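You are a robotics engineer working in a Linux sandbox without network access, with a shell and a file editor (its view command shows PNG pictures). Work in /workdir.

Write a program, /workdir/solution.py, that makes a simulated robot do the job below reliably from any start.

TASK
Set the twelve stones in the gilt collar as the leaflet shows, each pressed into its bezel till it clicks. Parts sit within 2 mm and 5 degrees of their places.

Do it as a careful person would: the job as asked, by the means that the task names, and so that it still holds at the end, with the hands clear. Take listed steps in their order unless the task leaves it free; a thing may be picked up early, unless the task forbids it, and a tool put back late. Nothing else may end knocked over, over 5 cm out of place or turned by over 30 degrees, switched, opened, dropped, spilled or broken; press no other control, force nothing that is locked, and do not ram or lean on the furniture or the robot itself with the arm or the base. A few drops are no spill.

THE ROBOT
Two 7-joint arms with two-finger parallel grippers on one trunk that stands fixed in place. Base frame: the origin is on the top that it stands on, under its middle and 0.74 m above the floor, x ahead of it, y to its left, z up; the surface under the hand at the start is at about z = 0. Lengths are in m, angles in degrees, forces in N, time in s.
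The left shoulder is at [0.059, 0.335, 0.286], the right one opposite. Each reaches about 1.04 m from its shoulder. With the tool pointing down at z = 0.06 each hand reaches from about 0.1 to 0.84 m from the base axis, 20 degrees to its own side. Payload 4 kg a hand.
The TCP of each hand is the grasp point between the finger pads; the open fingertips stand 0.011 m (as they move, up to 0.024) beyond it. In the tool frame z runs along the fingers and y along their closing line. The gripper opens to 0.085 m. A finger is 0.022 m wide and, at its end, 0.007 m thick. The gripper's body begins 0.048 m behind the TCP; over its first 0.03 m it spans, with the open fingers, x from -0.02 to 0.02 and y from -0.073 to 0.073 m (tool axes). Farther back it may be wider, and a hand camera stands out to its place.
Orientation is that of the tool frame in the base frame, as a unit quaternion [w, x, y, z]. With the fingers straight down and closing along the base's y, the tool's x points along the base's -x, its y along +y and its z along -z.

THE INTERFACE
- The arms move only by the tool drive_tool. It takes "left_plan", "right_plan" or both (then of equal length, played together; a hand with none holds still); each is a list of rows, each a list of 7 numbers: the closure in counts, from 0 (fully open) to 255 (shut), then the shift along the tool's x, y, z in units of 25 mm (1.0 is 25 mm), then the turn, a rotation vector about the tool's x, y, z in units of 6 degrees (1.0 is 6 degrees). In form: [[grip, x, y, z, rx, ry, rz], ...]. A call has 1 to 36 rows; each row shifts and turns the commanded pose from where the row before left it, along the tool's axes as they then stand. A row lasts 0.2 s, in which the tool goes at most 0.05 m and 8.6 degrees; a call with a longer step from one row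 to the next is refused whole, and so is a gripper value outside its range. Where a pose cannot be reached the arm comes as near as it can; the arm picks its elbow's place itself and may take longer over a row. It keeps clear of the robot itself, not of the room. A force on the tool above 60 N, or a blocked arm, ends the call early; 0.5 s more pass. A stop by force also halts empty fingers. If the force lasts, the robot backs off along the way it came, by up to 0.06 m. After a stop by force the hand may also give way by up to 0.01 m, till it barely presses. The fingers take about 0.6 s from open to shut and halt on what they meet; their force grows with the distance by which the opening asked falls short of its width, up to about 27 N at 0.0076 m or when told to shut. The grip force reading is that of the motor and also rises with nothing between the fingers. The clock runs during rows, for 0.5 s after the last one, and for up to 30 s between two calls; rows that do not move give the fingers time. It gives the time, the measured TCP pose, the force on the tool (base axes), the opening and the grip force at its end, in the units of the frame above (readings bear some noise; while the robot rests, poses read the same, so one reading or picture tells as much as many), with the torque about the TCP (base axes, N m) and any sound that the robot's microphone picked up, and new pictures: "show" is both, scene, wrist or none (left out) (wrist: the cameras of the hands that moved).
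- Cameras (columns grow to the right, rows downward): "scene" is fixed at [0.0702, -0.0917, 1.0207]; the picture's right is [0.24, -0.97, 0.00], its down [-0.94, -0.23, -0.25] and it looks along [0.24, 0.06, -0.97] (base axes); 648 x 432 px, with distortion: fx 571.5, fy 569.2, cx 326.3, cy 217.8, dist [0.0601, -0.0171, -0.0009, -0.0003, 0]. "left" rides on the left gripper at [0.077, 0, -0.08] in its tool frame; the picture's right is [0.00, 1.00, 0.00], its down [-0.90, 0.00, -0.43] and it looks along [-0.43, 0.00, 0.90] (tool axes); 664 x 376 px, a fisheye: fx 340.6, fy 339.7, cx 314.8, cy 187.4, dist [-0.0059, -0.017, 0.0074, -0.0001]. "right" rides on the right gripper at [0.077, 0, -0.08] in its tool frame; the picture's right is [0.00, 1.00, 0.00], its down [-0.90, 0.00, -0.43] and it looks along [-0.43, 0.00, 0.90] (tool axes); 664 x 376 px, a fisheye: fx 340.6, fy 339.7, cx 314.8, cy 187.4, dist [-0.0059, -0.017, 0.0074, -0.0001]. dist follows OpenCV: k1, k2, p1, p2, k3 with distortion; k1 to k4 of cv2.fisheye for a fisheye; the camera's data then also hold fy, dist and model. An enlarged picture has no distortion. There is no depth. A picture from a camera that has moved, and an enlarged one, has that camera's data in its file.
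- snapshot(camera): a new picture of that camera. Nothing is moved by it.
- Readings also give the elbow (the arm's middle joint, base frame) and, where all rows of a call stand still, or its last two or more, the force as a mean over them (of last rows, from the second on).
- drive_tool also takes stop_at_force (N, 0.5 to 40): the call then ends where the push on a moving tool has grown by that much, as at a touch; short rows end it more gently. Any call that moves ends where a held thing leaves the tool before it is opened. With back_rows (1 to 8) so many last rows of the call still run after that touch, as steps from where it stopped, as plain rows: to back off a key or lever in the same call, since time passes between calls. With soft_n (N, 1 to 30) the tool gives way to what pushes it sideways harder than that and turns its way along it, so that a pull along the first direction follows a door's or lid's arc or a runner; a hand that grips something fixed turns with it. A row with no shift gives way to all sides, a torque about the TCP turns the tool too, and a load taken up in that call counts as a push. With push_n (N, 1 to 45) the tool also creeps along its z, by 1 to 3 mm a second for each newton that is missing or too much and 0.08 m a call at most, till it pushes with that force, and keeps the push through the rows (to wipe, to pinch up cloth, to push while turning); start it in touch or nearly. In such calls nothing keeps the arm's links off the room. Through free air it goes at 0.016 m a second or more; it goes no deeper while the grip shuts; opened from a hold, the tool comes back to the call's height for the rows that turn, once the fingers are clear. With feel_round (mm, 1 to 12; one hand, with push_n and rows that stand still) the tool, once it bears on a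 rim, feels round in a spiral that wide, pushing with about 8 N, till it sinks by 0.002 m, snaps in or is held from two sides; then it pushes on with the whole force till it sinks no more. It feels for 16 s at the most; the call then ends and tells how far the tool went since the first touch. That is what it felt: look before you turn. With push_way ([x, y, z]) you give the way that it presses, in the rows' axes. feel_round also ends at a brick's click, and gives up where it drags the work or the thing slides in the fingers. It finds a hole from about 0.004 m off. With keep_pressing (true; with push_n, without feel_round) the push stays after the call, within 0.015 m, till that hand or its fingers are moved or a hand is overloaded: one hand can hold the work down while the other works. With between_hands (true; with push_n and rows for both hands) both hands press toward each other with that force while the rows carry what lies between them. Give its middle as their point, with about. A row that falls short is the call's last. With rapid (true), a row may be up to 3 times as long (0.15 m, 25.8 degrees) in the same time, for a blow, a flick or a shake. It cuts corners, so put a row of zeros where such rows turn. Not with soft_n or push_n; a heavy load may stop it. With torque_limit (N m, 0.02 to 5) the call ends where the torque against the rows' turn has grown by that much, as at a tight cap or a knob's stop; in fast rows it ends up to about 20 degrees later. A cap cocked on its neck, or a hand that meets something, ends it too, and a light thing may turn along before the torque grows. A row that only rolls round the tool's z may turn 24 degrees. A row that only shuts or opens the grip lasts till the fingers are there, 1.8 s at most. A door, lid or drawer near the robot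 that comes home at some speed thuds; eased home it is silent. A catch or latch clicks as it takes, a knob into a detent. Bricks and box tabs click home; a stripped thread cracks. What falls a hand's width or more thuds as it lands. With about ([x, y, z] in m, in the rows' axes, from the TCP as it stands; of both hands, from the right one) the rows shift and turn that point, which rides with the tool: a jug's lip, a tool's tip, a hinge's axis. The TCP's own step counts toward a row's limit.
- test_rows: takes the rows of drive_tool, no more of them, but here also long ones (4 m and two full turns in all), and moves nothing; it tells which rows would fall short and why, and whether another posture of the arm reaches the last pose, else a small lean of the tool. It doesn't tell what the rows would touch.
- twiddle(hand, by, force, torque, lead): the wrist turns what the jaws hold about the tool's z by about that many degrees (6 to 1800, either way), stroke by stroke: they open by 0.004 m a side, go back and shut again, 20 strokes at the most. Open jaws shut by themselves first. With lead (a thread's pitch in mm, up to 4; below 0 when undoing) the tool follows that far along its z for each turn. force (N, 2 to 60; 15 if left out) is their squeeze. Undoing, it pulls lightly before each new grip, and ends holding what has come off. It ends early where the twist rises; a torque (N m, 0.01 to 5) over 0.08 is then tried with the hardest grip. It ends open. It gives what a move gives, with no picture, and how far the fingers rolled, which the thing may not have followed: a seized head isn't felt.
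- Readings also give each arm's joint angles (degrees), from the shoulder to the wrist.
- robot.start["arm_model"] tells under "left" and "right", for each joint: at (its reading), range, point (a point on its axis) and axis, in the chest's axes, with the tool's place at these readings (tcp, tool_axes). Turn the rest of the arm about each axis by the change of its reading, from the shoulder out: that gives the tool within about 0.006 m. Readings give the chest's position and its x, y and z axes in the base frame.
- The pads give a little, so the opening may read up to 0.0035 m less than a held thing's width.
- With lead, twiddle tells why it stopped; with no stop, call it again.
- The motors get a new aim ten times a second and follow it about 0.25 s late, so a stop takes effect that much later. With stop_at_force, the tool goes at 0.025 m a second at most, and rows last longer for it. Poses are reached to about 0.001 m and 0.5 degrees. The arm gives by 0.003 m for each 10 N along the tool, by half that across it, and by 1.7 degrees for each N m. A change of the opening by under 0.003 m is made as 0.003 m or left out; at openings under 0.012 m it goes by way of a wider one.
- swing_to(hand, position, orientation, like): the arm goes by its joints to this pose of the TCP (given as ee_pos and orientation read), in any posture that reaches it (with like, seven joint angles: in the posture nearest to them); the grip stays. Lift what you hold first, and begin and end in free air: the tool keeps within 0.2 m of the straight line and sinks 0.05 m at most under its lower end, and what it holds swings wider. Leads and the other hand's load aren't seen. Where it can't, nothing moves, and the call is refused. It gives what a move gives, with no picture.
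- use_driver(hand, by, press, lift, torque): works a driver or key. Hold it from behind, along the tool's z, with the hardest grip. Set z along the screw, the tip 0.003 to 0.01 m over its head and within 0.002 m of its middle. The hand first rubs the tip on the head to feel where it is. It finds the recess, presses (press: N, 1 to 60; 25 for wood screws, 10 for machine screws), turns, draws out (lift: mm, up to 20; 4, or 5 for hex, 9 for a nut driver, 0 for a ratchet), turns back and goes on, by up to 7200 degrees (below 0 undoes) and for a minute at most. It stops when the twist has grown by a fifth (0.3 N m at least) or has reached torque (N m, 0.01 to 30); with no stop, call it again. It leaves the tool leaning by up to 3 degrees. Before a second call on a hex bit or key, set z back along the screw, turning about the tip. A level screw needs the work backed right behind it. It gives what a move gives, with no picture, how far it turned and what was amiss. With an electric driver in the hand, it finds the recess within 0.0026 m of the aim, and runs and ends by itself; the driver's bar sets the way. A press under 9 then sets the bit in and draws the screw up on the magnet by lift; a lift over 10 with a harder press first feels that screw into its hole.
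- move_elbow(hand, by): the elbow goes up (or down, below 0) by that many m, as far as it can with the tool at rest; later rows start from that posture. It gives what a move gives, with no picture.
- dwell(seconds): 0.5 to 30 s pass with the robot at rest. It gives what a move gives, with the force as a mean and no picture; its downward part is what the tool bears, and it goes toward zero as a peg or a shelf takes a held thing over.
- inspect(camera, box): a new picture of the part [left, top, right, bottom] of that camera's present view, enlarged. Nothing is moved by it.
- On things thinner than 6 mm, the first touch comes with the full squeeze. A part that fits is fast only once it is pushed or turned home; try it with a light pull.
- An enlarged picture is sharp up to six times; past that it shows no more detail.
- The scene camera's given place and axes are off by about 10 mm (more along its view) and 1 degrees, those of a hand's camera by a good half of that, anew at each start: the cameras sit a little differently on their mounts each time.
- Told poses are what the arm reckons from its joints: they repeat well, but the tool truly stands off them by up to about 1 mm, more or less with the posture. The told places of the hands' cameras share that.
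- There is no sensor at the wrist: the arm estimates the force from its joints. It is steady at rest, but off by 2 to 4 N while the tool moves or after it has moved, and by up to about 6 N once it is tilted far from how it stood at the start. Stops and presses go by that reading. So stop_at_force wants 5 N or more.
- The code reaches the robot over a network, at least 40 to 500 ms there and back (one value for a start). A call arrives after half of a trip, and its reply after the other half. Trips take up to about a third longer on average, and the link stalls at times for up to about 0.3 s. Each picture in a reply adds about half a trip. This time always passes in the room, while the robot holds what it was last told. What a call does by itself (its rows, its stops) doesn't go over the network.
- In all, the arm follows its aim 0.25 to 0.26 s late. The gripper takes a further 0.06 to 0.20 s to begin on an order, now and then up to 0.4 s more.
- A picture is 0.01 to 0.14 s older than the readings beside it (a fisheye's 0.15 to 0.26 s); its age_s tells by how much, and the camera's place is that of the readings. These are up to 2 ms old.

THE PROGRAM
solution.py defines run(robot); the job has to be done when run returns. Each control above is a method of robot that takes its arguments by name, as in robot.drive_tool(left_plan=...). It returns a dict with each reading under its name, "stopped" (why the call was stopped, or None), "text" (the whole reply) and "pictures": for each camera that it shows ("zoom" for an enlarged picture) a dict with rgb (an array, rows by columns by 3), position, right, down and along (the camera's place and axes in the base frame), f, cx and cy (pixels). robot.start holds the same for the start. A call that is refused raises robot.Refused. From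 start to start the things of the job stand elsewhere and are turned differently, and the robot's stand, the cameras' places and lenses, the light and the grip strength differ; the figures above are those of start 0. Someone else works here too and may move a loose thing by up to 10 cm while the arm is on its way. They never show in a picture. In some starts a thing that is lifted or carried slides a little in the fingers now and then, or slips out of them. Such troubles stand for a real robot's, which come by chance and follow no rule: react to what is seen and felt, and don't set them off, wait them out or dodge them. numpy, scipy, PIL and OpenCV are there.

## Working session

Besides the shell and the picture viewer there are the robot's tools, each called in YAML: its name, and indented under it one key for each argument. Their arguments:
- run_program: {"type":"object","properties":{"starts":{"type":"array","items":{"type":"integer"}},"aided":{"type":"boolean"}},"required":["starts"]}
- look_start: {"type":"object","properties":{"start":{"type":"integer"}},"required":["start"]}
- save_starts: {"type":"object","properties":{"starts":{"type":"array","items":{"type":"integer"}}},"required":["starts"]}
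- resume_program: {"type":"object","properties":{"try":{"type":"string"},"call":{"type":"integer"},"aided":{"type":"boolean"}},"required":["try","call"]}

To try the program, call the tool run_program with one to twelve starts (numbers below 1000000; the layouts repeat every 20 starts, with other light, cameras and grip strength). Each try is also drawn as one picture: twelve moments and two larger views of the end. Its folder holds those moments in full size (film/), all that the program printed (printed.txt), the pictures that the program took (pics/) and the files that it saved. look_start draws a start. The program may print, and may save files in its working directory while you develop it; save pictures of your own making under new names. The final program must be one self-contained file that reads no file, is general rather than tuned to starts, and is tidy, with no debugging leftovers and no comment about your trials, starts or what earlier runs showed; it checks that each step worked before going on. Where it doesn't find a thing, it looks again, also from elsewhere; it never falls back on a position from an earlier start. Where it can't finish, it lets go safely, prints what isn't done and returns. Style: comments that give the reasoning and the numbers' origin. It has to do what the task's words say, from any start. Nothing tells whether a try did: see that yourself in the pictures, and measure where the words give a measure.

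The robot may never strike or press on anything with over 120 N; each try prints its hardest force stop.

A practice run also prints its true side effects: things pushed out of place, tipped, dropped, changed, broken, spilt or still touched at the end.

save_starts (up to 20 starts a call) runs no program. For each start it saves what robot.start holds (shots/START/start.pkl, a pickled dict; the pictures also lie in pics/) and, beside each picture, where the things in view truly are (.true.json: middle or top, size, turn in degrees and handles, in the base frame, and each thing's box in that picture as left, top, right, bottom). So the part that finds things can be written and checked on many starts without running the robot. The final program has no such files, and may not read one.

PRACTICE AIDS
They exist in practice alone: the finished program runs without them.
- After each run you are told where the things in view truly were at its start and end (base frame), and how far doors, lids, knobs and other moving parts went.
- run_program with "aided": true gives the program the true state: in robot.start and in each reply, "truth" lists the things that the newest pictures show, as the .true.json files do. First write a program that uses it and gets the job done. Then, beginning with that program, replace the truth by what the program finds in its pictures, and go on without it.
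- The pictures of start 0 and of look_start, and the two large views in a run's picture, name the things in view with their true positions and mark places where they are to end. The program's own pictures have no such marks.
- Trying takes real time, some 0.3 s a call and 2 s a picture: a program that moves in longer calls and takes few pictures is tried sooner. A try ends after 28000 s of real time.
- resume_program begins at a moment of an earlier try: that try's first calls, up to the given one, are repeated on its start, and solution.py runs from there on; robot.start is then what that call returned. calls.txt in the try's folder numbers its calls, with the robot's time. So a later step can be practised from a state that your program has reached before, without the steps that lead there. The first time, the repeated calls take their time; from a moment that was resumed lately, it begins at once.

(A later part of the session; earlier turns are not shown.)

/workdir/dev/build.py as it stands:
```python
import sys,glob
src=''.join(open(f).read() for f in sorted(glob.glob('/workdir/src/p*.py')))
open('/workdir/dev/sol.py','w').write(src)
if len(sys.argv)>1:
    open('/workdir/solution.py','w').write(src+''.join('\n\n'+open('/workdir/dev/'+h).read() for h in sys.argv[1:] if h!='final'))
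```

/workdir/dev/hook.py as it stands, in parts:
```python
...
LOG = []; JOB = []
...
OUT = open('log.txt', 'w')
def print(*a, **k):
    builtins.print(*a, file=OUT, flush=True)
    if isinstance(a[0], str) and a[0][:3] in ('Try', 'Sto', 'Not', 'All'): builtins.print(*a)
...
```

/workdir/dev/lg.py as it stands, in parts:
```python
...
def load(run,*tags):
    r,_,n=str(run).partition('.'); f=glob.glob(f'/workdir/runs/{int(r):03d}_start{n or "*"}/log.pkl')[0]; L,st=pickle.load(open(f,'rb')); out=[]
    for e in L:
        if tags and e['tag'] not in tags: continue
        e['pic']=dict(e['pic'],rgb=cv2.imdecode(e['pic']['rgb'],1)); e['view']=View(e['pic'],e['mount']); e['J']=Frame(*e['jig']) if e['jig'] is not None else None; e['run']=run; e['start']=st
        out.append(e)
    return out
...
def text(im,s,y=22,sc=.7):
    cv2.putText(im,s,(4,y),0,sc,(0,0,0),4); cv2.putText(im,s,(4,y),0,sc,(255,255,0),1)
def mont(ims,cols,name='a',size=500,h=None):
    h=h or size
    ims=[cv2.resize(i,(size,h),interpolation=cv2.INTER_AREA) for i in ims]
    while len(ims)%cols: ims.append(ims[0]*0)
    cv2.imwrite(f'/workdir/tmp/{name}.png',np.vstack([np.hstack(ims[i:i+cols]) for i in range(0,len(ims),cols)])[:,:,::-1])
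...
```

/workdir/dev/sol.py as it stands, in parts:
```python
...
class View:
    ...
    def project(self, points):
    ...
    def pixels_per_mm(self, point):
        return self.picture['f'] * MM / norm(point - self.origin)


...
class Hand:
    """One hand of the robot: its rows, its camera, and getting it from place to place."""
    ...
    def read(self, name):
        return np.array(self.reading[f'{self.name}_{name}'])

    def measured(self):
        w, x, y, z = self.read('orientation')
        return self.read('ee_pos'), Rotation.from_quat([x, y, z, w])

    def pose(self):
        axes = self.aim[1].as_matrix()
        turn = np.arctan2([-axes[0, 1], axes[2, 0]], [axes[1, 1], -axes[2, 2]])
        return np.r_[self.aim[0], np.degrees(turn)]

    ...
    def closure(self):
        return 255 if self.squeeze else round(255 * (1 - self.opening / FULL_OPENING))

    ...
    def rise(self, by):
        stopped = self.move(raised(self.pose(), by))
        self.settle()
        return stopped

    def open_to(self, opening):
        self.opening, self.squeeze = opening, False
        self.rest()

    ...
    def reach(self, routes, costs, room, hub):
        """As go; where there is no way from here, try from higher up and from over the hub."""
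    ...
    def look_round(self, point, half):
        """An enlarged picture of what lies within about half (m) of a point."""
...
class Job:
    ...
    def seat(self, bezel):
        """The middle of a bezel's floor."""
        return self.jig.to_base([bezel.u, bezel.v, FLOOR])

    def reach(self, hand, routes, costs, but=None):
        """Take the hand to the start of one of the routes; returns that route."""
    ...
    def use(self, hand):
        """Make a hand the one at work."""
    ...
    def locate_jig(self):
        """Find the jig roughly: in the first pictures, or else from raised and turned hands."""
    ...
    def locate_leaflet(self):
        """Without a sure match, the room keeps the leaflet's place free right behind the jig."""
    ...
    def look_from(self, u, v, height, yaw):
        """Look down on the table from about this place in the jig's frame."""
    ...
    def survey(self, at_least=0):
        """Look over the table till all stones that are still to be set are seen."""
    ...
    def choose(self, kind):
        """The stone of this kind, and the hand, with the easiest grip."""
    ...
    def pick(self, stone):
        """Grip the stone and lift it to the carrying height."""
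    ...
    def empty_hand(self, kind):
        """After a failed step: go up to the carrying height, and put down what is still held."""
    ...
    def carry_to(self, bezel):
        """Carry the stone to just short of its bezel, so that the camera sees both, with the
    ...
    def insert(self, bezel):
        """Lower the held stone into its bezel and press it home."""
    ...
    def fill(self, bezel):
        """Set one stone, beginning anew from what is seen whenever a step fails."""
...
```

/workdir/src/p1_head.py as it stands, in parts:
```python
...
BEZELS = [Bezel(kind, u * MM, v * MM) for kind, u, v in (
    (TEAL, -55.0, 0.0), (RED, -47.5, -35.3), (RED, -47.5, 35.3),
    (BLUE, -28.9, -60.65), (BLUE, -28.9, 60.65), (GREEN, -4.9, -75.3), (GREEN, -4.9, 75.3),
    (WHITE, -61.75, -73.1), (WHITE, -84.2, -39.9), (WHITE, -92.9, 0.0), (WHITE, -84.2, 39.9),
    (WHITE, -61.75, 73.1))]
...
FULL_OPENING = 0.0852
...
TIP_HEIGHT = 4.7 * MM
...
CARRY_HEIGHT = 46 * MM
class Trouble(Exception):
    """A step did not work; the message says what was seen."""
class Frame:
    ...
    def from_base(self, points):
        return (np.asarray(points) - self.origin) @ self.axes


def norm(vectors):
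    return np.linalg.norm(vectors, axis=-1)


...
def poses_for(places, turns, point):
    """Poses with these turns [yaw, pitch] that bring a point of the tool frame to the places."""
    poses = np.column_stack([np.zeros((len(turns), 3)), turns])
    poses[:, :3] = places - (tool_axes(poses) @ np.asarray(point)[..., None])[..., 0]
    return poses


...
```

```bash
cd /workdir; cat > dev/dropexp.py <<'E'
# ---- development only: let stones go on the way, and see how they land
RNG = np.random.default_rng(); ARM = [False]; DROPS = []
_drive = Hand.drive
def drive(s, rows, **o):
    if ARM[0] and s.squeeze and len(rows) >= 5 and not o:
        ARM[0] = False
        i = int(RNG.integers(max(0, len(rows) - 6), len(rows))) if RNG.random() < .6 else int(RNG.integers(0, len(rows)))
        s.squeeze = False; s.opening += .005
        rows = [list(r) for r in rows[:i + 2]]
        for r in rows[max(0, i - 1):]: r[0] = s.closure()
        _drive(s, rows); s.aim, s.aim_is_stale = s.measured(), True; JOB[0].held = None
        raise Trouble('dropped')
    return _drive(s, rows, **o)
Hand.drive = drive
def truth_stones(j):
    return [t for t in j.robot.truth or [] if t['name'].endswith(' stone')]
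def dropped_look(j, t): j.hand.look_round(np.array([*t['centre'][:2], t['foot_top_z'][0]]), 0.055)
def work(s):
    s.locate_jig(); s.use(s.hands[0]); s.locate_leaflet(); s.survey(at_least=4)
    k = int(RNG.choice([0, 3, 5, 7]))
    for b in BEZELS[:k]: s.fill(b)
    rest = BEZELS[k:]; todo = list(s.loose); others = []
    for b in rest:
        try:
            s.loose = [t for t in s.loose if t.foot[2] == 0]
            stone, hand = s.choose(b.kind); s.use(hand); s.pick(stone)
            if abs(hand.pose()[4]) > 3: s.empty_hand(b.kind); continue
            ARM[0] = True; s.carry_to(b)
            ARM[0] = False; s.empty_hand(b.kind); continue
        except Trouble as t:
            ARM[0] = False
            if str(t) != 'dropped':
                print('other', t)
                try: s.empty_hand(b.kind)
                except Trouble: pass
                continue
        p = hand.read('ee_pos'); keep = list(s.loose)
        try:
            hand.rise(.03); hand.open_to(FULL_OPENING); s.look_from(*s.jig.from_base(p)[:2], .26, 0); s.loose = keep
            T = [t for t in truth_stones(s) if t['name'].startswith(b.kind.name) and all(norm(np.array(t['centre'][:2]) - x) > .003 for x in others + [q.foot[:2] for q in keep] + [s.seat(d)[:2] for d in s.done])]
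            t = min(T, key=lambda t: norm(np.array(t['centre'][:2]) - p[:2])); c = np.array(t['centre']); others.append(c[:2])
            builtins.print('DROP', b.kind.name, 'uv', (s.jig.from_base(c)[:2] * 1000).round(), 'went', round(norm((c - p)[:2]) * 1000), 'tilt', t['tilt'], 'z', t['foot_top_z'], file=OUT, flush=True)
            hand.open_to(2 * b.kind.radius + .012)
            y0 = hand.pose()[3]
            for dy in (0, 90):
                turns = np.column_stack([y0 + dy + np.array([0, 15, -15, 180, 165, 195]), np.zeros(6)])
                poses = poses_for(np.array([c[0], c[1], CARRY_HEIGHT + TIP_HEIGHT + .004]), turns, [0, 0, .024])
                s.reach(hand, poses[:, None], np.arange(6) * .1); dropped_look(s, t); LOG[-1]['target'] = t
        except (Trouble, ValueError) as e: print('other2', e)
Job.work = work
Job.check = lambda s: None
E
python3 dev/build.py hook.py dropexp.py; cat tmp/m2.txt | tail -1
```

```text
19 12 sim 383 swings 3 loaded 0 cpu 56 l l l l l l l l l l l l
```

run_program:
  starts: [25,27,29,32,33,36,39,42]
  aided: true

```text
start 25: the program ran to its end; ended at 477 s after 323 calls; force stops 0; side effects: none; picture: runs/015_start25/film.png
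truly, at the start (base frame, m): teal stone middle [0.187, -0.006, 0.009], turned 46.0 degrees; red stone middle [0.448, -0.2, 0.009], turned -12.0 degrees; blue stone middle [0.239, 0.173, 0.008], turned 30.0 degrees; green stone middle [0.303, 0.22, 0.008], turned 65.0 degrees; red stone middle [0.149, -0.193, 0.009], turned -47.0 degrees; blue stone middle [0.492, -0.297, 0.008], turned 172.0 degrees; green stone middle [0.263, 0.241, 0.008], turned -149.0 degrees; white stone middle [0.105, 0.045, 0.007], turned -97.0 degrees; white stone middle [0.409, 0.184, 0.007], turned -52.0 degrees; white stone middle [0.419, -0.255, 0.007], turned -50.0 degrees; white stone middle [0.511, -0.207, 0.007], turned 162.0 degrees; white stone middle [0.266, 0.293, 0.007], turned -180.0 degrees; leaflet middle [0.646, -0.091, 0.133], turned -92.0 degrees; gilt collar middle [0.383, -0.01, 0.019], turned -90.0 degrees; green bead stock jar middle [0.68, 0.37, 0.054], turned -94.0 degrees
truly, at the end (base frame, m): teal stone middle [0.27, 0.002, 0.033], turned 24.0 degrees; red stone middle [0.373, -0.069, 0.03], turned -44.0 degrees; blue stone middle [0.34, 0.072, 0.027], turned 48.0 degrees; green stone middle [0.293, 0.206, 0.008], turned 64.0 degrees; red stone middle [0.305, 0.009, 0.028], turned -35.0 degrees; blue stone middle [0.345, -0.094, 0.027], turned -113.0 degrees; green stone middle [0.377, 0.057, 0.031], turned -150.0 degrees; white stone middle [0.184, 0.05, 0.007], turned -97.0 degrees; white stone middle [0.408, 0.168, 0.007], turned -54.0 degrees; white stone middle [0.362, -0.157, 0.008], turned 0.0 degrees; white stone middle [0.393, -0.109, 0.026], turned -17.0 degrees; white stone middle [0.288, 0.078, 0.023], turned -176.0 degrees; gilt collar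 middle [0.383, -0.01, 0.019], turned -90.0 degrees
Not set: teal, red, red, blue, blue, green, green, white, white, white, white, white.

start 27: the program ran to its end; ended at 518 s after 329 calls; force stops 0; side effects: none; picture: runs/015_start27/film.png
truly, at the start (base frame, m): teal stone middle [0.523, -0.255, 0.009], turned -89.0 degrees; red stone middle [0.487, -0.205, 0.009], turned -36.0 degrees; blue stone middle [0.514, 0.149, 0.008], turned -15.0 degrees; green stone middle [0.235, 0.141, 0.008], turned 113.0 degrees; red stone middle [0.418, -0.218, 0.009], turned 76.0 degrees; blue stone middle [0.384, -0.323, 0.008], turned 53.0 degrees; green stone middle [0.368, 0.287, 0.008], turned -75.0 degrees; white stone middle [0.42, 0.177, 0.007], turned -111.0 degrees; white stone middle [0.279, 0.146, 0.007], turned -154.0 degrees; white stone middle [0.231, -0.191, 0.007], turned 23.0 degrees; white stone middle [0.186, -0.082, 0.007], turned -96.0 degrees; white stone middle [0.137, 0.157, 0.007], turned 18.0 degrees; leaflet middle [0.65, 0.077, 0.133], turned -91.0 degrees; green bead stock jar middle [0.68, 0.37, 0.054], turned -94.0 degrees; gilt collar middle [0.383, -0.01, 0.019], turned -90.0 degrees; scrap tray middle [0.39, -0.49, 0.012], turned -90.0 degrees
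truly, at the end (base frame, m): teal stone middle [0.335, -0.044, 0.028], turned -36.0 degrees; red stone middle [0.391, -0.048, 0.033], turned 7.0 degrees; blue stone middle [0.431, 0.089, 0.024], turned 21.0 degrees; green stone middle [0.378, 0.065, 0.028], turned 127.0 degrees; red stone middle [0.329, -0.071, 0.03], turned 55.0 degrees; blue stone middle [0.377, -0.2, 0.008], turned 102.0 degrees; green stone middle [0.38, -0.086, 0.028], turned 61.0 degrees; white stone middle [0.363, 0.188, 0.007], turned -76.0 degrees; white stone middle [0.286, 0.082, 0.023], turned -170.0 degrees; white stone middle [0.329, -0.019, 0.027], turned -86.0 degrees; white stone middle [0.273, -0.084, 0.023], turned -132.0 degrees; white stone middle [0.206, 0.074, 0.008], turned 110.0 degrees; gilt collar middle [0.383, -0.01, 0.019], turned -90.0 degrees; leaflet middle [0.65, 0.077, 0.133], turned -91.0 degrees; brass finial middle [0.36, -0.69, 0.158], turned -90.0 degrees; silver fluted bead middle [0.36, -0.69, 0.141], turned -90.0 degrees
Not set: teal, red, red, blue, blue, green, green, white, white, white, white, white.

start 29: the program ran to its end; ended at 537 s after 300 calls; force stops 0; side effects: none; picture: runs/015_start29/film.png
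truly, at the start (base frame, m): teal stone middle [0.266, -0.294, 0.009], turned 96.0 degrees; red stone middle [0.394, -0.416, 0.009], turned -95.0 degrees; blue stone middle [0.15, 0.123, 0.008], turned 84.0 degrees; green stone middle [0.409, 0.176, 0.008], turned -56.0 degrees; red stone middle [0.204, -0.102, 0.009], turned -72.0 degrees; blue stone middle [0.352, -0.285, 0.008], turned 133.0 degrees; green stone middle [0.19, 0.181, 0.008], turned -94.0 degrees; white stone middle [0.439, 0.217, 0.007], turned -58.0 degrees; white stone middle [0.406, 0.135, 0.007], turned -166.0 degrees; white stone middle [0.438, -0.359, 0.007], turned -171.0 degrees; white stone middle [0.175, -0.28, 0.007], turned -24.0 degrees; white stone middle [0.326, 0.114, 0.007], turned -138.0 degrees; leaflet middle [0.641, -0.097, 0.133], turned -91.0 degrees; gilt collar middle [0.383, -0.06, 0.019], turned -90.0 degrees; green bead stock jar middle [0.68, 0.32, 0.054], turned -94.0 degrees; scrap tray middle [0.39, -0.54, 0.012], turned -90.0 degrees
truly, at the end (base frame, m): teal stone middle [0.329, -0.061, 0.028], turned 127.0 degrees; red stone middle [0.336, -0.026, 0.028], turned 85.0 degrees; blue stone middle [0.354, 0.0, 0.027], turned 145.0 degrees; green stone middle [0.38, -0.136, 0.027], turned -72.0 degrees; red stone middle [0.337, -0.097, 0.028], turned -146.0 degrees; blue stone middle [0.356, -0.122, 0.027], turned 58.0 degrees; green stone middle [0.378, 0.015, 0.027], turned -34.0 degrees; white stone middle [0.345, 0.184, 0.008], turned 7.0 degrees; white stone middle [0.306, -0.052, 0.026], turned -4.0 degrees; white stone middle [0.364, -0.243, 0.007], turned -167.0 degrees; white stone middle [0.213, -0.27, 0.007], turned -24.0 degrees; white stone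 middle [0.304, -0.084, 0.027], turned 169.0 degrees; gilt collar middle [0.384, -0.06, 0.019], turned -89.0 degrees; scrap tray middle [0.39, -0.54, 0.012], turned -90.0 degrees; brass finial middle [0.36, -0.74, 0.158], turned -90.0 degrees; silver fluted bead middle [0.36, -0.74, 0.141], turned -90.0 degrees
Not set: white, white, white, white, white.

start 32: the program ran to its end; ended at 579 s after 336 calls; force stops 0; side effects: none; picture: runs/015_start32/film.png
truly, at the start (base frame, m): teal stone middle [0.474, -0.272, 0.009], turned 125.0 degrees; red stone middle [0.192, -0.172, 0.009], turned -169.0 degrees; blue stone middle [0.215, 0.232, 0.008], turned -26.0 degrees; green stone middle [0.383, 0.314, 0.008], turned -45.0 degrees; red stone middle [0.35, -0.153, 0.009], turned 23.0 degrees; blue stone middle [0.233, -0.116, 0.008], turned -68.0 degrees; green stone middle [0.394, 0.24, 0.008], turned 120.0 degrees; white stone middle [0.454, 0.29, 0.007], turned -31.0 degrees; white stone middle [0.171, 0.339, 0.007], turned -119.0 degrees; white stone middle [0.254, -0.225, 0.007], turned 16.0 degrees; white stone middle [0.177, 0.083, 0.007], turned 12.0 degrees; white stone middle [0.27, 0.218, 0.007], turned -170.0 degrees; leaflet middle [0.588, 0.059, 0.133], turned -87.0 degrees; gilt collar middle [0.333, 0.04, 0.019], turned -90.0 degrees; scrap tray middle [0.34, -0.44, 0.012], turned -90.0 degrees; green bead stock jar middle [0.63, 0.42, 0.054], turned -94.0 degrees
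truly, at the end (base frame, m): teal stone middle [0.279, 0.04, 0.028], turned -84.0 degrees; red stone middle [0.286, 0.076, 0.028], turned -110.0 degrees; blue stone middle [0.253, 0.158, 0.024], turned -17.0 degrees; green stone middle [0.329, 0.115, 0.027], turned -78.0 degrees; red stone middle [0.286, 0.005, 0.028], turned -7.0 degrees; blue stone middle [0.262, -0.085, 0.024], turned 131.0 degrees; green stone middle [0.319, -0.056, 0.028], turned 160.0 degrees; white stone middle [0.307, 0.081, 0.028], turned -163.0 degrees; white stone middle [0.224, 0.28, 0.007], turned -149.0 degrees; white stone middle [0.238, -0.044, 0.023], turned -36.0 degrees; white stone middle [0.08, 0.105, 0.008], turned -137.0 degrees; white stone middle [0.261, 0.25, 0.007], turned -179.0 degrees; gilt collar middle [0.334, 0.04, 0.019], turned -90.0 degrees; leaflet middle [0.588, 0.059, 0.133], turned -87.0 degrees; green bead stock jar middle [0.63, 0.42, 0.054], turned -94.0 degrees
Trying again: the teal stone is not between the fingers.
Not set: blue, blue, green, green, white, white, white, white, white.

start 33: the program ran to its end; ended at 457 s after 305 calls; force stops 0; side effects: none; picture: runs/015_start33/film.png
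truly, at the start (base frame, m): teal stone middle [0.402, -0.358, 0.009], turned -86.0 degrees; red stone middle [0.417, -0.192, 0.009], turned 20.0 degrees; blue stone middle [0.496, 0.205, 0.008], turned 94.0 degrees; green stone middle [0.366, 0.263, 0.008], turned 149.0 degrees; red stone middle [0.476, -0.207, 0.009], turned 116.0 degrees; blue stone middle [0.408, -0.245, 0.008], turned -140.0 degrees; green stone middle [0.229, -0.002, 0.008], turned 99.0 degrees; white stone middle [0.405, 0.329, 0.007], turned 51.0 degrees; white stone middle [0.307, 0.244, 0.007], turned 19.0 degrees; white stone middle [0.136, -0.217, 0.007], turned 12.0 degrees; white stone middle [0.278, -0.213, 0.007], turned 39.0 degrees; white stone middle [0.233, 0.054, 0.007], turned 159.0 degrees; scrap tray middle [0.39, -0.49, 0.012], turned -90.0 degrees; brass finial middle [0.36, -0.69, 0.158], turned -90.0 degrees; silver fluted bead middle [0.36, -0.69, 0.141], turned -90.0 degrees; orange faceted bead middle [0.36, -0.69, 0.128], turned -90.0 degrees
truly, at the end (base frame, m): teal stone middle [0.327, -0.011, 0.028], turned -41.0 degrees; red stone middle [0.335, -0.047, 0.028], turned 126.0 degrees; blue stone middle [0.353, 0.05, 0.027], turned 4.0 degrees; green stone middle [0.368, 0.249, 0.008], turned 141.0 degrees; red stone middle [0.334, 0.024, 0.028], turned 87.0 degrees; blue stone middle [0.354, -0.072, 0.027], turned -50.0 degrees; green stone middle [0.228, -0.002, 0.008], turned 98.0 degrees; white stone middle [0.333, 0.118, 0.023], turned -17.0 degrees; white stone middle [0.297, 0.065, 0.025], turned -124.0 degrees; white stone middle [0.198, -0.117, 0.007], turned 44.0 degrees; white stone middle [0.279, -0.092, 0.023], turned 57.0 degrees; white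 stone middle [0.192, 0.021, 0.008], turned 96.0 degrees; gilt collar middle [0.382, -0.011, 0.019], turned -89.0 degrees; leaflet middle [0.634, -0.066, 0.133], turned -92.0 degrees; brass finial middle [0.36, -0.69, 0.158], turned -90.0 degrees; silver fluted bead middle [0.36, -0.69, 0.141], turned -90.0 degrees
Not set: green, green, white, white, white, white, white.

start 36: the program ran to its end; ended at 497 s after 329 calls; force stops 0; side effects: none; picture: runs/015_start36/film.png
truly, at the start (base frame, m): teal stone middle [0.143, -0.172, 0.009], turned -132.0 degrees; red stone middle [0.414, -0.197, 0.009], turned 169.0 degrees; blue stone middle [0.348, 0.264, 0.008], turned -120.0 degrees; green stone middle [0.215, 0.135, 0.008], turned 112.0 degrees; red stone middle [0.478, -0.336, 0.009], turned -69.0 degrees; blue stone middle [0.475, -0.223, 0.008], turned -52.0 degrees; green stone middle [0.339, 0.198, 0.008], turned -100.0 degrees; white stone middle [0.167, 0.272, 0.007], turned 92.0 degrees; white stone middle [0.476, 0.234, 0.007], turned -164.0 degrees; white stone middle [0.372, -0.28, 0.007], turned 59.0 degrees; white stone middle [0.358, -0.181, 0.007], turned 127.0 degrees; white stone middle [0.32, 0.346, 0.007], turned -145.0 degrees; leaflet middle [0.638, 0.019, 0.133], turned -90.0 degrees; gilt collar middle [0.383, -0.01, 0.019], turned -90.0 degrees; scrap tray middle [0.39, -0.49, 0.012], turned -90.0 degrees; green bead stock jar middle [0.68, 0.37, 0.054], turned -94.0 degrees
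truly, at the end (base frame, m): teal stone middle [0.329, -0.01, 0.028], turned -103.0 degrees; red stone middle [0.336, -0.046, 0.028], turned 93.0 degrees; blue stone middle [0.289, 0.176, 0.008], turned -53.0 degrees; green stone middle [0.344, -0.094, 0.027], turned 134.0 degrees; red stone middle [0.336, 0.025, 0.028], turned 51.0 degrees; blue stone middle [0.379, -0.086, 0.03], turned 19.0 degrees; green stone middle [0.356, 0.153, 0.008], turned 116.0 degrees; white stone middle [0.249, 0.157, 0.007], turned 79.0 degrees; white stone middle [0.374, 0.046, 0.027], turned -22.0 degrees; white stone middle [0.382, -0.287, 0.008], turned 48.0 degrees; white stone middle [0.353, -0.172, 0.007], turned 132.0 degrees; white stone middle [0.32, 0.346, 0.007], turned -145.0 degrees; gilt collar middle [0.384, -0.01, 0.019], turned -90.0 degrees; leaflet middle [0.638, 0.019, 0.133], turned -90.0 degrees
Not set: blue, blue, green, green, white, white, white, white, white.

start 39: the program ran to its end; ended at 365 s after 237 calls; force stops 0; side effects: none; picture: runs/015_start39/film.png
truly, at the start (base frame, m): teal stone middle [0.202, -0.228, 0.009], turned -126.0 degrees; red stone middle [0.179, -0.039, 0.009], turned 174.0 degrees; blue stone middle [0.544, 0.243, 0.008], turned -6.0 degrees; green stone middle [0.309, -0.203, 0.008], turned -175.0 degrees; red stone middle [0.22, -0.362, 0.009], turned 122.0 degrees; blue stone middle [0.374, -0.198, 0.008], turned 115.0 degrees; green stone middle [0.431, 0.233, 0.008], turned 48.0 degrees; white stone middle [0.23, -0.179, 0.007], turned 160.0 degrees; white stone middle [0.342, 0.199, 0.007], turned -160.0 degrees; white stone middle [0.21, -0.076, 0.007], turned 87.0 degrees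; white stone middle [0.202, 0.098, 0.007], turned -65.0 degrees; white stone middle [0.364, 0.236, 0.007], turned 147.0 degrees; leaflet middle [0.642, -0.028, 0.133], turned -93.0 degrees; gilt collar middle [0.383, -0.01, 0.019], turned -90.0 degrees; green bead stock jar middle [0.68, 0.37, 0.054], turned -94.0 degrees; scrap tray middle [0.39, -0.49, 0.012], turned -90.0 degrees
truly, at the end (base frame, m): 
Not set: teal, red, red, blue, blue, green, green, white, white, white, white, white.

start 42: the program ran to its end; ended at 435 s after 307 calls; force stops 0; side effects: none; picture: runs/015_start42/film.png
truly, at the start (base frame, m): teal stone middle [0.152, -0.012, 0.009], turned 28.0 degrees; red stone middle [0.324, -0.151, 0.009], turned -5.0 degrees; blue stone middle [0.322, 0.282, 0.008], turned -133.0 degrees; green stone middle [0.159, 0.298, 0.008], turned -111.0 degrees; red stone middle [0.428, -0.122, 0.009], turned 159.0 degrees; blue stone middle [0.485, -0.116, 0.008], turned 104.0 degrees; green stone middle [0.152, 0.25, 0.008], turned -113.0 degrees; white stone middle [0.185, 0.054, 0.007], turned 105.0 degrees; white stone middle [0.214, 0.116, 0.007], turned -130.0 degrees; white stone middle [0.22, -0.189, 0.007], turned 65.0 degrees; white stone middle [0.451, -0.212, 0.007], turned 106.0 degrees; white stone middle [0.279, 0.264, 0.007], turned 169.0 degrees; gilt collar middle [0.383, 0.09, 0.019], turned -90.0 degrees; leaflet middle [0.621, 0.022, 0.133], turned -90.0 degrees; green bead stock jar middle [0.68, 0.47, 0.054], turned -94.0 degrees
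truly, at the end (base frame, m): teal stone middle [0.22, 0.012, 0.009], turned -37.0 degrees; red stone middle [0.309, 0.068, 0.028], turned 177.0 degrees; blue stone middle [0.288, 0.329, 0.008], turned -129.0 degrees; green stone middle [0.159, 0.298, 0.008], turned -111.0 degrees; red stone middle [0.351, 0.074, 0.031], turned 151.0 degrees; blue stone middle [0.4, 0.092, 0.032], turned 78.0 degrees; green stone middle [0.293, 0.201, 0.024], turned -134.0 degrees; white stone middle [0.181, 0.084, 0.007], turned 82.0 degrees; white stone middle [0.205, 0.12, 0.008], turned -111.0 degrees; white stone middle [0.264, 0.016, 0.023], turned 161.0 degrees; white stone middle [0.315, 0.043, 0.027], turned -106.0 degrees; white stone middle [0.333, 0.153, 0.027], turned 146.0 degrees; gilt collar middle [0.383, 0.09, 0.019], turned -90.0 degrees; leaflet middle [0.621, 0.022, 0.133], turned -90.0 degrees; brass finial middle [0.36, -0.59, 0.158], turned -90.0 degrees; silver fluted bead middle [0.36, -0.59, 0.141], turned -90.0 degrees
Not set: teal, red, red, blue, blue, green, green, white, white, white, white, white.
```

```bash
cd /workdir; python3 dev/build.py hook.py; grep -h "^DROP" runs/015_*/log.txt | awk '{$1="";print}' | sort -t't' -k1,1 | cut -c1-100; grep -h "^other" runs/015_*/log.txt | cut -c1-80 | sort | uniq -c; python3 - <<'E'
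import sys; sys.path.insert(0,'/workdir/dev')
from lg import *
ims=[]
for r in (25,27,29,32,33,36,39,42):
    for e in load(f'15.{r}','dropped_look')[::2]:
        t=e['target']; v=e['view']; c=v.project(np.array(t['centre'])); h=int(26*v.pixels_per_mm(np.array(t['centre'])))
        im=cv2.resize(cv2.getRectSubPix(v.rgb,(2*h,2*h),tuple(c.astype(float))),(160,160)); text(im,'%d %s'%(r,t['tilt']),14,.45); ims.append(im)
mont(ims,11,'a',160)
E
```

```text
 teal uv [-113. 12.] went 6 tilt 0 z [0.024, 0.042]
 teal uv [-163. -79.] went 62 tilt 0 z [0.0, 0.018]
 teal uv [-47. -36.] went 38 tilt 178 z [0.019, 0.038]
 blue uv [ -4. -77.] went 15 tilt 23 z [0.017, 0.043]
 blue uv [ -6. -189.] went 37 tilt 0 z [0.0, 0.016]
 blue uv [ -72. -125.] went 59 tilt 180 z [0.016, 0.032]
 blue uv [ 48. 100.] went 43 tilt 0 z [0.016, 0.032]
 blue uv [-36. -86.] went 10 tilt 0 z [0.019, 0.035]
 blue uv [-44. 82.] went 43 tilt 0 z [0.019, 0.035]
 blue uv [-81. 119.] went 32 tilt 0 z [0.016, 0.032]
 blue uv [-95. 184.] went 129 tilt 0 z [0.0, 0.016]
 blue uv [17. 1.] went 46 tilt 0 z [0.024, 0.04]
 green uv [ -3. -75.] went 13 tilt 90 z [0.018, 0.038]
 green uv [-13. 259.] went 32 tilt 0 z [0.0, 0.015]
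 green uv [-15. -95.] went 12 tilt 90 z [0.019, 0.037]
 green uv [-154. 9.] went 20 tilt 0 z [0.0, 0.015]
 green uv [-28. 162.] went 55 tilt 180 z [0.0, 0.015]
 green uv [-39. -85.] went 25 tilt 180 z [0.019, 0.034]
 green uv [-5. 75.] went 12 tilt 176 z [0.018, 0.035]
 green uv [-5. 76.] went 14 tilt 0 z [0.02, 0.035]
 green uv [-7. 68.] went 5 tilt 0 z [0.023, 0.038]
 green uv [-89. 110.] went 40 tilt 0 z [0.016, 0.031]
 green uv [-91. 216.] went 45 tilt 0 z [0.0, 0.015]
 red uv [ 8. -37.] went 54 tilt 0 z [0.024, 0.041]
 red uv [-15. -66.] went 34 tilt 178 z [0.022, 0.04]
 red uv [-32. -17.] went 66 tilt 23 z [0.017, 0.046]
 red uv [-54. -60.] went 13 tilt 16 z [0.018, 0.042]
 red uv [-74. -23.] went 61 tilt 175 z [0.018, 0.037]
 red uv [-79. 19.] went 20 tilt 0 z [0.019, 0.036]
 white uv [ -1. -278.] went 69 tilt 90 z [-0.001, 0.016]
 white uv [ -19. -183.] went 67 tilt 180 z [0.0, 0.014]
 white uv [ -21. -146.] went 57 tilt 90 z [0.0, 0.016]
 white uv [ -30. -163.] went 38 tilt 0 z [0.0, 0.014]
 white uv [ 10. -98.] went 84 tilt 101 z [0.017, 0.035]
 white uv [ 24. 179.] went 46 tilt 0 z [0.0, 0.014]
 white uv [-10. 55.] went 44 tilt 102 z [0.015, 0.039]
 white uv [-104. -81.] went 47 tilt 0 z [0.016, 0.03]
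 white uv [-110. -73.] went 42 tilt 0 z [0.016, 0.03]
 white uv [-119. -74.] went 70 tilt 0 z [0.016, 0.03]
 white uv [-135. 165.] went 56 tilt 0 z [0.0, 0.014]
 white uv [-177. 29.] went 63 tilt 90 z [-0.002, 0.017]
 white uv [-177. 85.] went 50 tilt 90 z [-0.003, 0.018]
 white uv [-185. -106.] went 48 tilt 0 z [0.0, 0.014]
 white uv [-190. 32.] went 87 tilt 90 z [-0.003, 0.018]
 white uv [-20. 199.] went 146 tilt 0 z [0.0, 0.014]
 white uv [-202. -7.] went 55 tilt 180 z [0.0, 0.014]
 white uv [-254. 65.] went 196 tilt 90 z [-0.002, 0.018]
 white uv [-27. 41.] went 52 tilt 20 z [0.018, 0.038]
 white uv [-41. 244.] went 171 tilt 90 z [-0.002, 0.017]
 white uv [-49. 62.] went 31 tilt 93 z [0.016, 0.037]
 white uv [-51. 130.] went 45 tilt 0 z [0.016, 0.03]
 white uv [-55. -9.] went 41 tilt 90 z [0.016, 0.037]
 white uv [-68. -48.] went 32 tilt 90 z [0.016, 0.037]
 white uv [-73. 211.] went 120 tilt 0 z [0.0, 0.014]
 white uv [-78. 8.] went 26 tilt 89 z [0.016, 0.037]
 white uv [-80. -24.] went 47 tilt 90 z [0.016, 0.037]
 white uv [-85. 75.] went 78 tilt 21 z [0.015, 0.035]
 white uv [-96. -84.] went 47 tilt 0 z [0.016, 0.03]
 white uv [-96. 88.] went 41 tilt 0 z [0.016, 0.03]
 white uv [-97. 93.] went 30 tilt 0 z [0.016, 0.03]
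      1 other the blue stone is not between the fingers
      1 other the red stone is not between the fingers
      1 other2 [0.08  0.105 0.079] is out of the left arm's reach
     11 other2 min() iterable argument is empty
```

View /workdir/tmp/a.png

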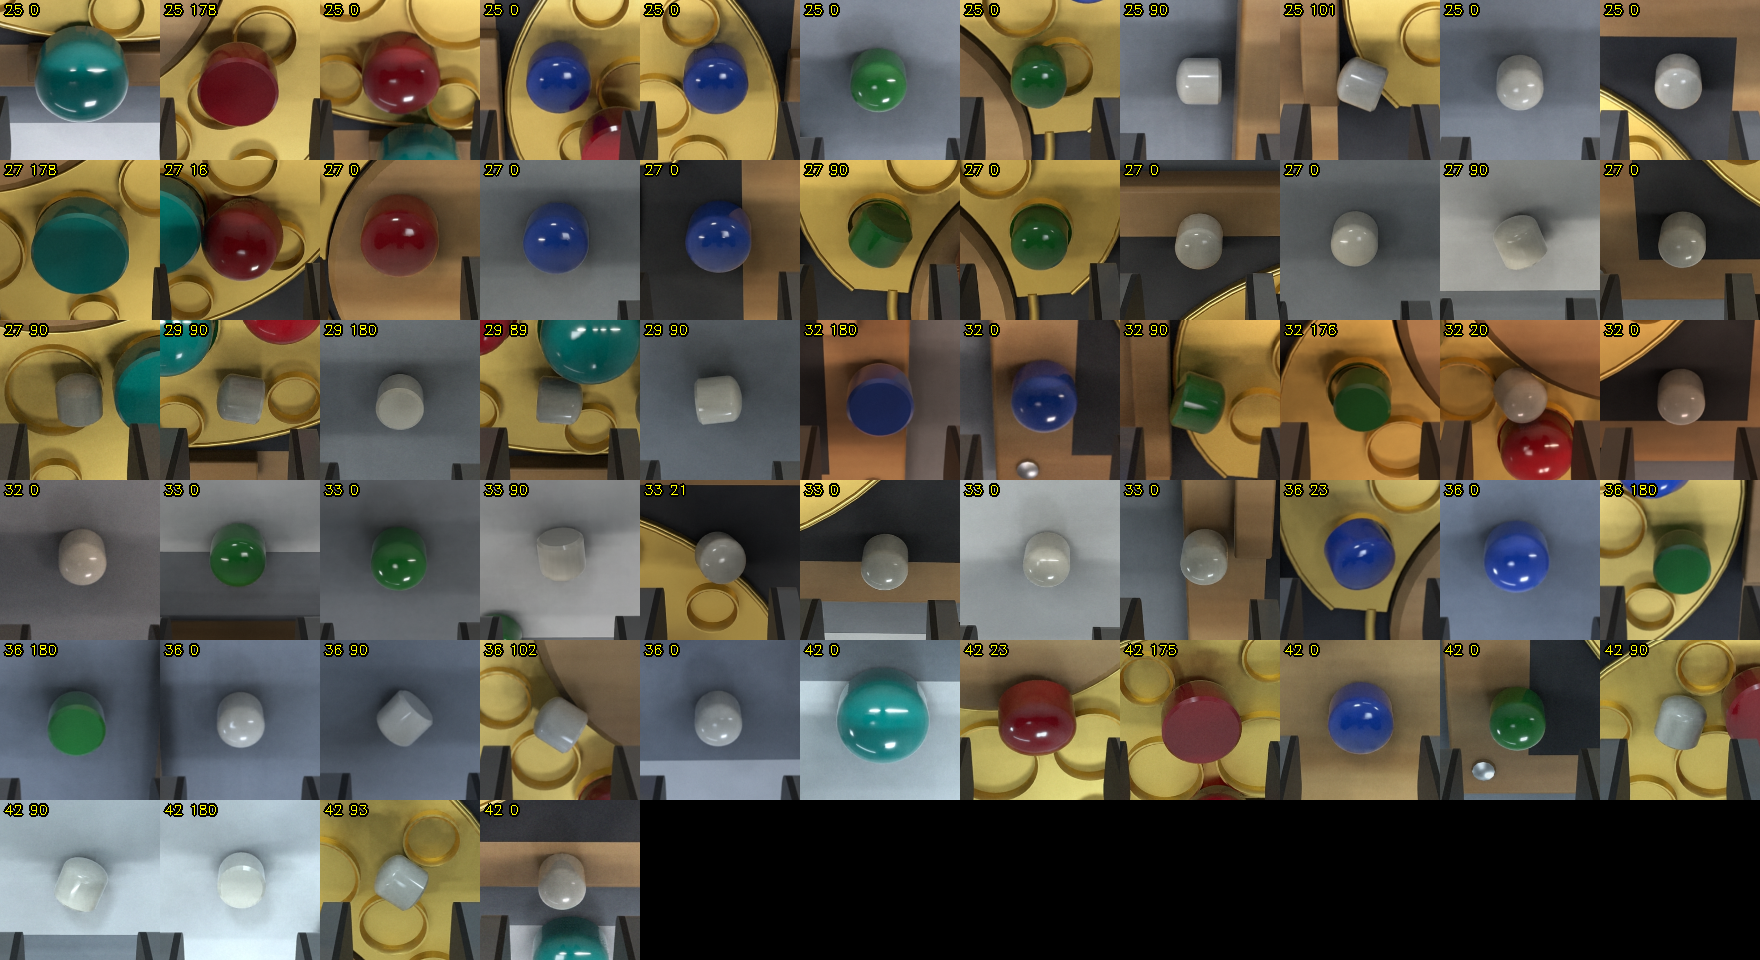

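```bash
cd /workdir; ls; ls src dev runs; wc -l src/*.py; cat dev/build.py; cat src/p1_head.py
```

```text
dev
pics
runs
shots
solution.py
src
src_bak1
start0
tmp
tools_mont.py
dev:
aid.py
base.py
build.py
cam.py
dropexp.py
e1.py
e2.py
e3.py
e4.py
ed.py
hook.py
lg.py
mock.py
sol.py
sum.sh
truth.py
x1.py

runs:
002_start1
003_start0
004_start0
005_start0
006_start0
007_start0
008_start0
009_start1
009_start2
009_start3
009_start4
010_start10
010_start11
010_start12
010_start5
010_start6
010_start7
010_start8
010_start9
014_start1
014_start11
014_start13
014_start14
014_start15
014_start16
014_start17
014_start18
014_start19
014_start20
014_start21
014_start22
015_start25
015_start27
015_start29
015_start32
015_start33
015_start36
015_start39
015_start42

src:
p1_head.py
p2_view.py
p3_stone.py
p4_arm.py
p5_job.py
  136 src/p1_head.py
  214 src/p2_view.py
  115 src/p3_stone.py
  482 src/p4_arm.py
  538 src/p5_job.py
 1485 total
import sys,glob
src=''.join(open(f).read() for f in sorted(glob.glob('/workdir/src/p*.py')))
open('/workdir/dev/sol.py','w').write(src)
if len(sys.argv)>1:
    open('/workdir/solution.py','w').write(src+''.join('\n\n'+open('/workdir/dev/'+h).read() for h in sys.argv[1:] if h!='final'))
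"""Set the twelve stones in the gilt collar, in the order of the leaflet.

The program finds the jig, calibrates each hand's camera on it, finds the leaflet (an obstacle)
and the stones, and then takes one stone after the other: look, grip, carry low, look at stone
and bezel in one picture, lower to a touch, press till the click is heard.

A pose is [x, y, z, yaw, pitch] of the TCP (m, degrees). At yaw and pitch 0 the fingers point
down and the camera is on the robot's side; pitch leans the hand about its closing line.
The jig's frame has its origin under the collar's middle, u toward the leaflet, v to the left.
"""
from collections import namedtuple
from functools import cache, cached_property

import cv2
import numpy as np
from scipy.ndimage import gaussian_filter, map_coordinates
from scipy.optimize import least_squares
from scipy.sparse.csgraph import dijkstra
from scipy.spatial.transform import Rotation

MM = 0.001
UP = np.array([0.0, 0.0, 1.0])

# Sizes of the parts, measured in calibrated close-ups and by touch. A stone is a cylinder with a
# dome; hue is that of its colour on the usual wheel of 360 degrees.
Kind = namedtuple('Kind', 'name radius height hue')
TEAL = Kind('teal', 15.0 * MM, 18.0 * MM, 178)
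RED = Kind('red', 12.5 * MM, 17.0 * MM, 356)
BLUE = Kind('blue', 10.5 * MM, 16.0 * MM, 226)
GREEN = Kind('green', 9.0 * MM, 15.0 * MM, 128)
WHITE = Kind('white', 7.5 * MM, 14.3 * MM, None)
KINDS = (TEAL, RED, BLUE, GREEN, WHITE)
STONE_CHAMFER, STONE_WALL = 0.7 * MM, 10.2 * MM   # where the cylinder begins and ends

# The bezels in the order of the leaflet's steps, with their places (u, v in mm) on the collar.
Bezel = namedtuple('Bezel', 'kind u v')
BEZELS = [Bezel(kind, u * MM, v * MM) for kind, u, v in (
    (TEAL, -55.0, 0.0), (RED, -47.5, -35.3), (RED, -47.5, 35.3),
    (BLUE, -28.9, -60.65), (BLUE, -28.9, 60.65), (GREEN, -4.9, -75.3), (GREEN, -4.9, 75.3),
    (WHITE, -61.75, -73.1), (WHITE, -84.2, -39.9), (WHITE, -92.9, 0.0), (WHITE, -84.2, 39.9),
    (WHITE, -61.75, 73.1))]
FLOOR, RIM = 18.6 * MM, 21.9 * MM         # heights of a bezel's floor and rim over the table
THROAT, MOUTH, LIP = 0.27 * MM, 1.1 * MM, 1.8 * MM   # its radii, less the stone's, from the floor out
BOARD = np.array([125.0, 133.5, 15.5]) * MM   # the jig's board: half sizes, and its top
FELT = np.array([107.9, 106.5, 17.0]) * MM    # the edge of the dark felt on it, likewise
SCREWS = np.array([[u, v, 0] for u in (-115, 115) for v in (-123.5, 123.5)]) * MM   # in its corners
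DISC_U, DISC_RADIUS, JIG_TOP = 32 * MM, 62 * MM, 24 * MM   # the wooden neck; stops are as high

# The leaflet leans back by 30 degrees. Its printed stones: kind, mm to the left, mm up.
LEAFLET_HALF_WIDTH, LEAFLET_HEIGHT, LEAFLET_LEAN = 0.21, 0.265, 30.0
LEAFLET_MARKS = ((TEAL, 16, 226), (RED, -85, 226), (BLUE, -185, 226), (TEAL, 51, 176),
                 (GREEN, 117, 110), (TEAL, 156, 35), (TEAL, 54, 35), (TEAL, -48, 46),
                 (TEAL, -152, 36), (RED, -33, 50), (RED, -63, 47), (RED, -136, 39),
                 (RED, -167, 39), (RED, 171, 39), (RED, 140, 35))

# The hand, from the robot's description.
FULL_OPENING = 0.0852
CAMERA = np.array([0.077, 0.0, -0.08])
CAMERA_ALONG = np.array([-0.43, 0.0, 0.903])

# The fingertips stay this far over a stone's foot: they then hold 5.5 mm of its wall, and still
# clear the rim by 1.4 mm when the stone is home.
TIP_HEIGHT = 4.7 * MM
# A carried stone's foot passes 9 mm over the tallest set stone, and has not far to fall.
CARRY_HEIGHT = 46 * MM


class Trouble(Exception):
    """A step did not work; the message says what was seen."""


class Frame:
    """A place and a turn (degrees) on the table."""

    def __init__(self, x, y, yaw):
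        self.values = np.array([x, y, yaw])
        self.origin, self.yaw = np.array([x, y, 0.0]), yaw
        self.axes = Rotation.from_euler('z', yaw, degrees=True).as_matrix()

    def to_base(self, points):
        return np.asarray(points) @ self.axes.T + self.origin

    def from_base(self, points):
        return (np.asarray(points) - self.origin) @ self.axes


def norm(vectors):
    return np.linalg.norm(vectors, axis=-1)


def unit(vectors):
    return vectors / np.maximum(norm(vectors), 1e-12)[..., None]


def wrap(degrees):
    return (degrees + 180.0) % 360.0 - 180.0


def ramp(values, low, high):
    return np.clip((values - low) / (high - low), 0.0, 1.0)


def grid(*axes):
    """All combinations of the given values, one in each row."""
    return np.stack(np.meshgrid(*axes, indexing='ij'), -1).reshape(-1, len(axes)).astype(float)


def circle(count):
    angle = np.linspace(0, 2 * np.pi, count, endpoint=False)
    return np.stack([np.cos(angle), np.sin(angle), 0 * angle], -1)


def tool_axes(poses):
    """The tool's axes, as columns, for a pose or an array of poses."""
    yaw, pitch = np.radians(poses[..., 3]), np.radians(poses[..., 4])
    y = np.stack([-np.sin(yaw), np.cos(yaw), 0 * yaw], -1)
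    z = -np.stack([np.cos(yaw) * np.sin(pitch), np.sin(yaw) * np.sin(pitch), np.cos(pitch)], -1)
    return np.stack([np.cross(y, z), y, z], -1)


def poses_for(places, turns, point):
    """Poses with these turns [yaw, pitch] that bring a point of the tool frame to the places."""
    poses = np.column_stack([np.zeros((len(turns), 3)), turns])
    poses[:, :3] = places - (tool_axes(poses) @ np.asarray(point)[..., None])[..., 0]
    return poses


def raised(poses, by):
    return poses + np.multiply.outer(by, [0, 0, 1, 0, 0])


def tip_reach(opening):
    """How far the fingertips stand beyond the TCP: they swing on links 57 mm long."""
    return np.sqrt(0.0571 ** 2 - (opening / 2 - 0.005) ** 2) - 0.0328
```

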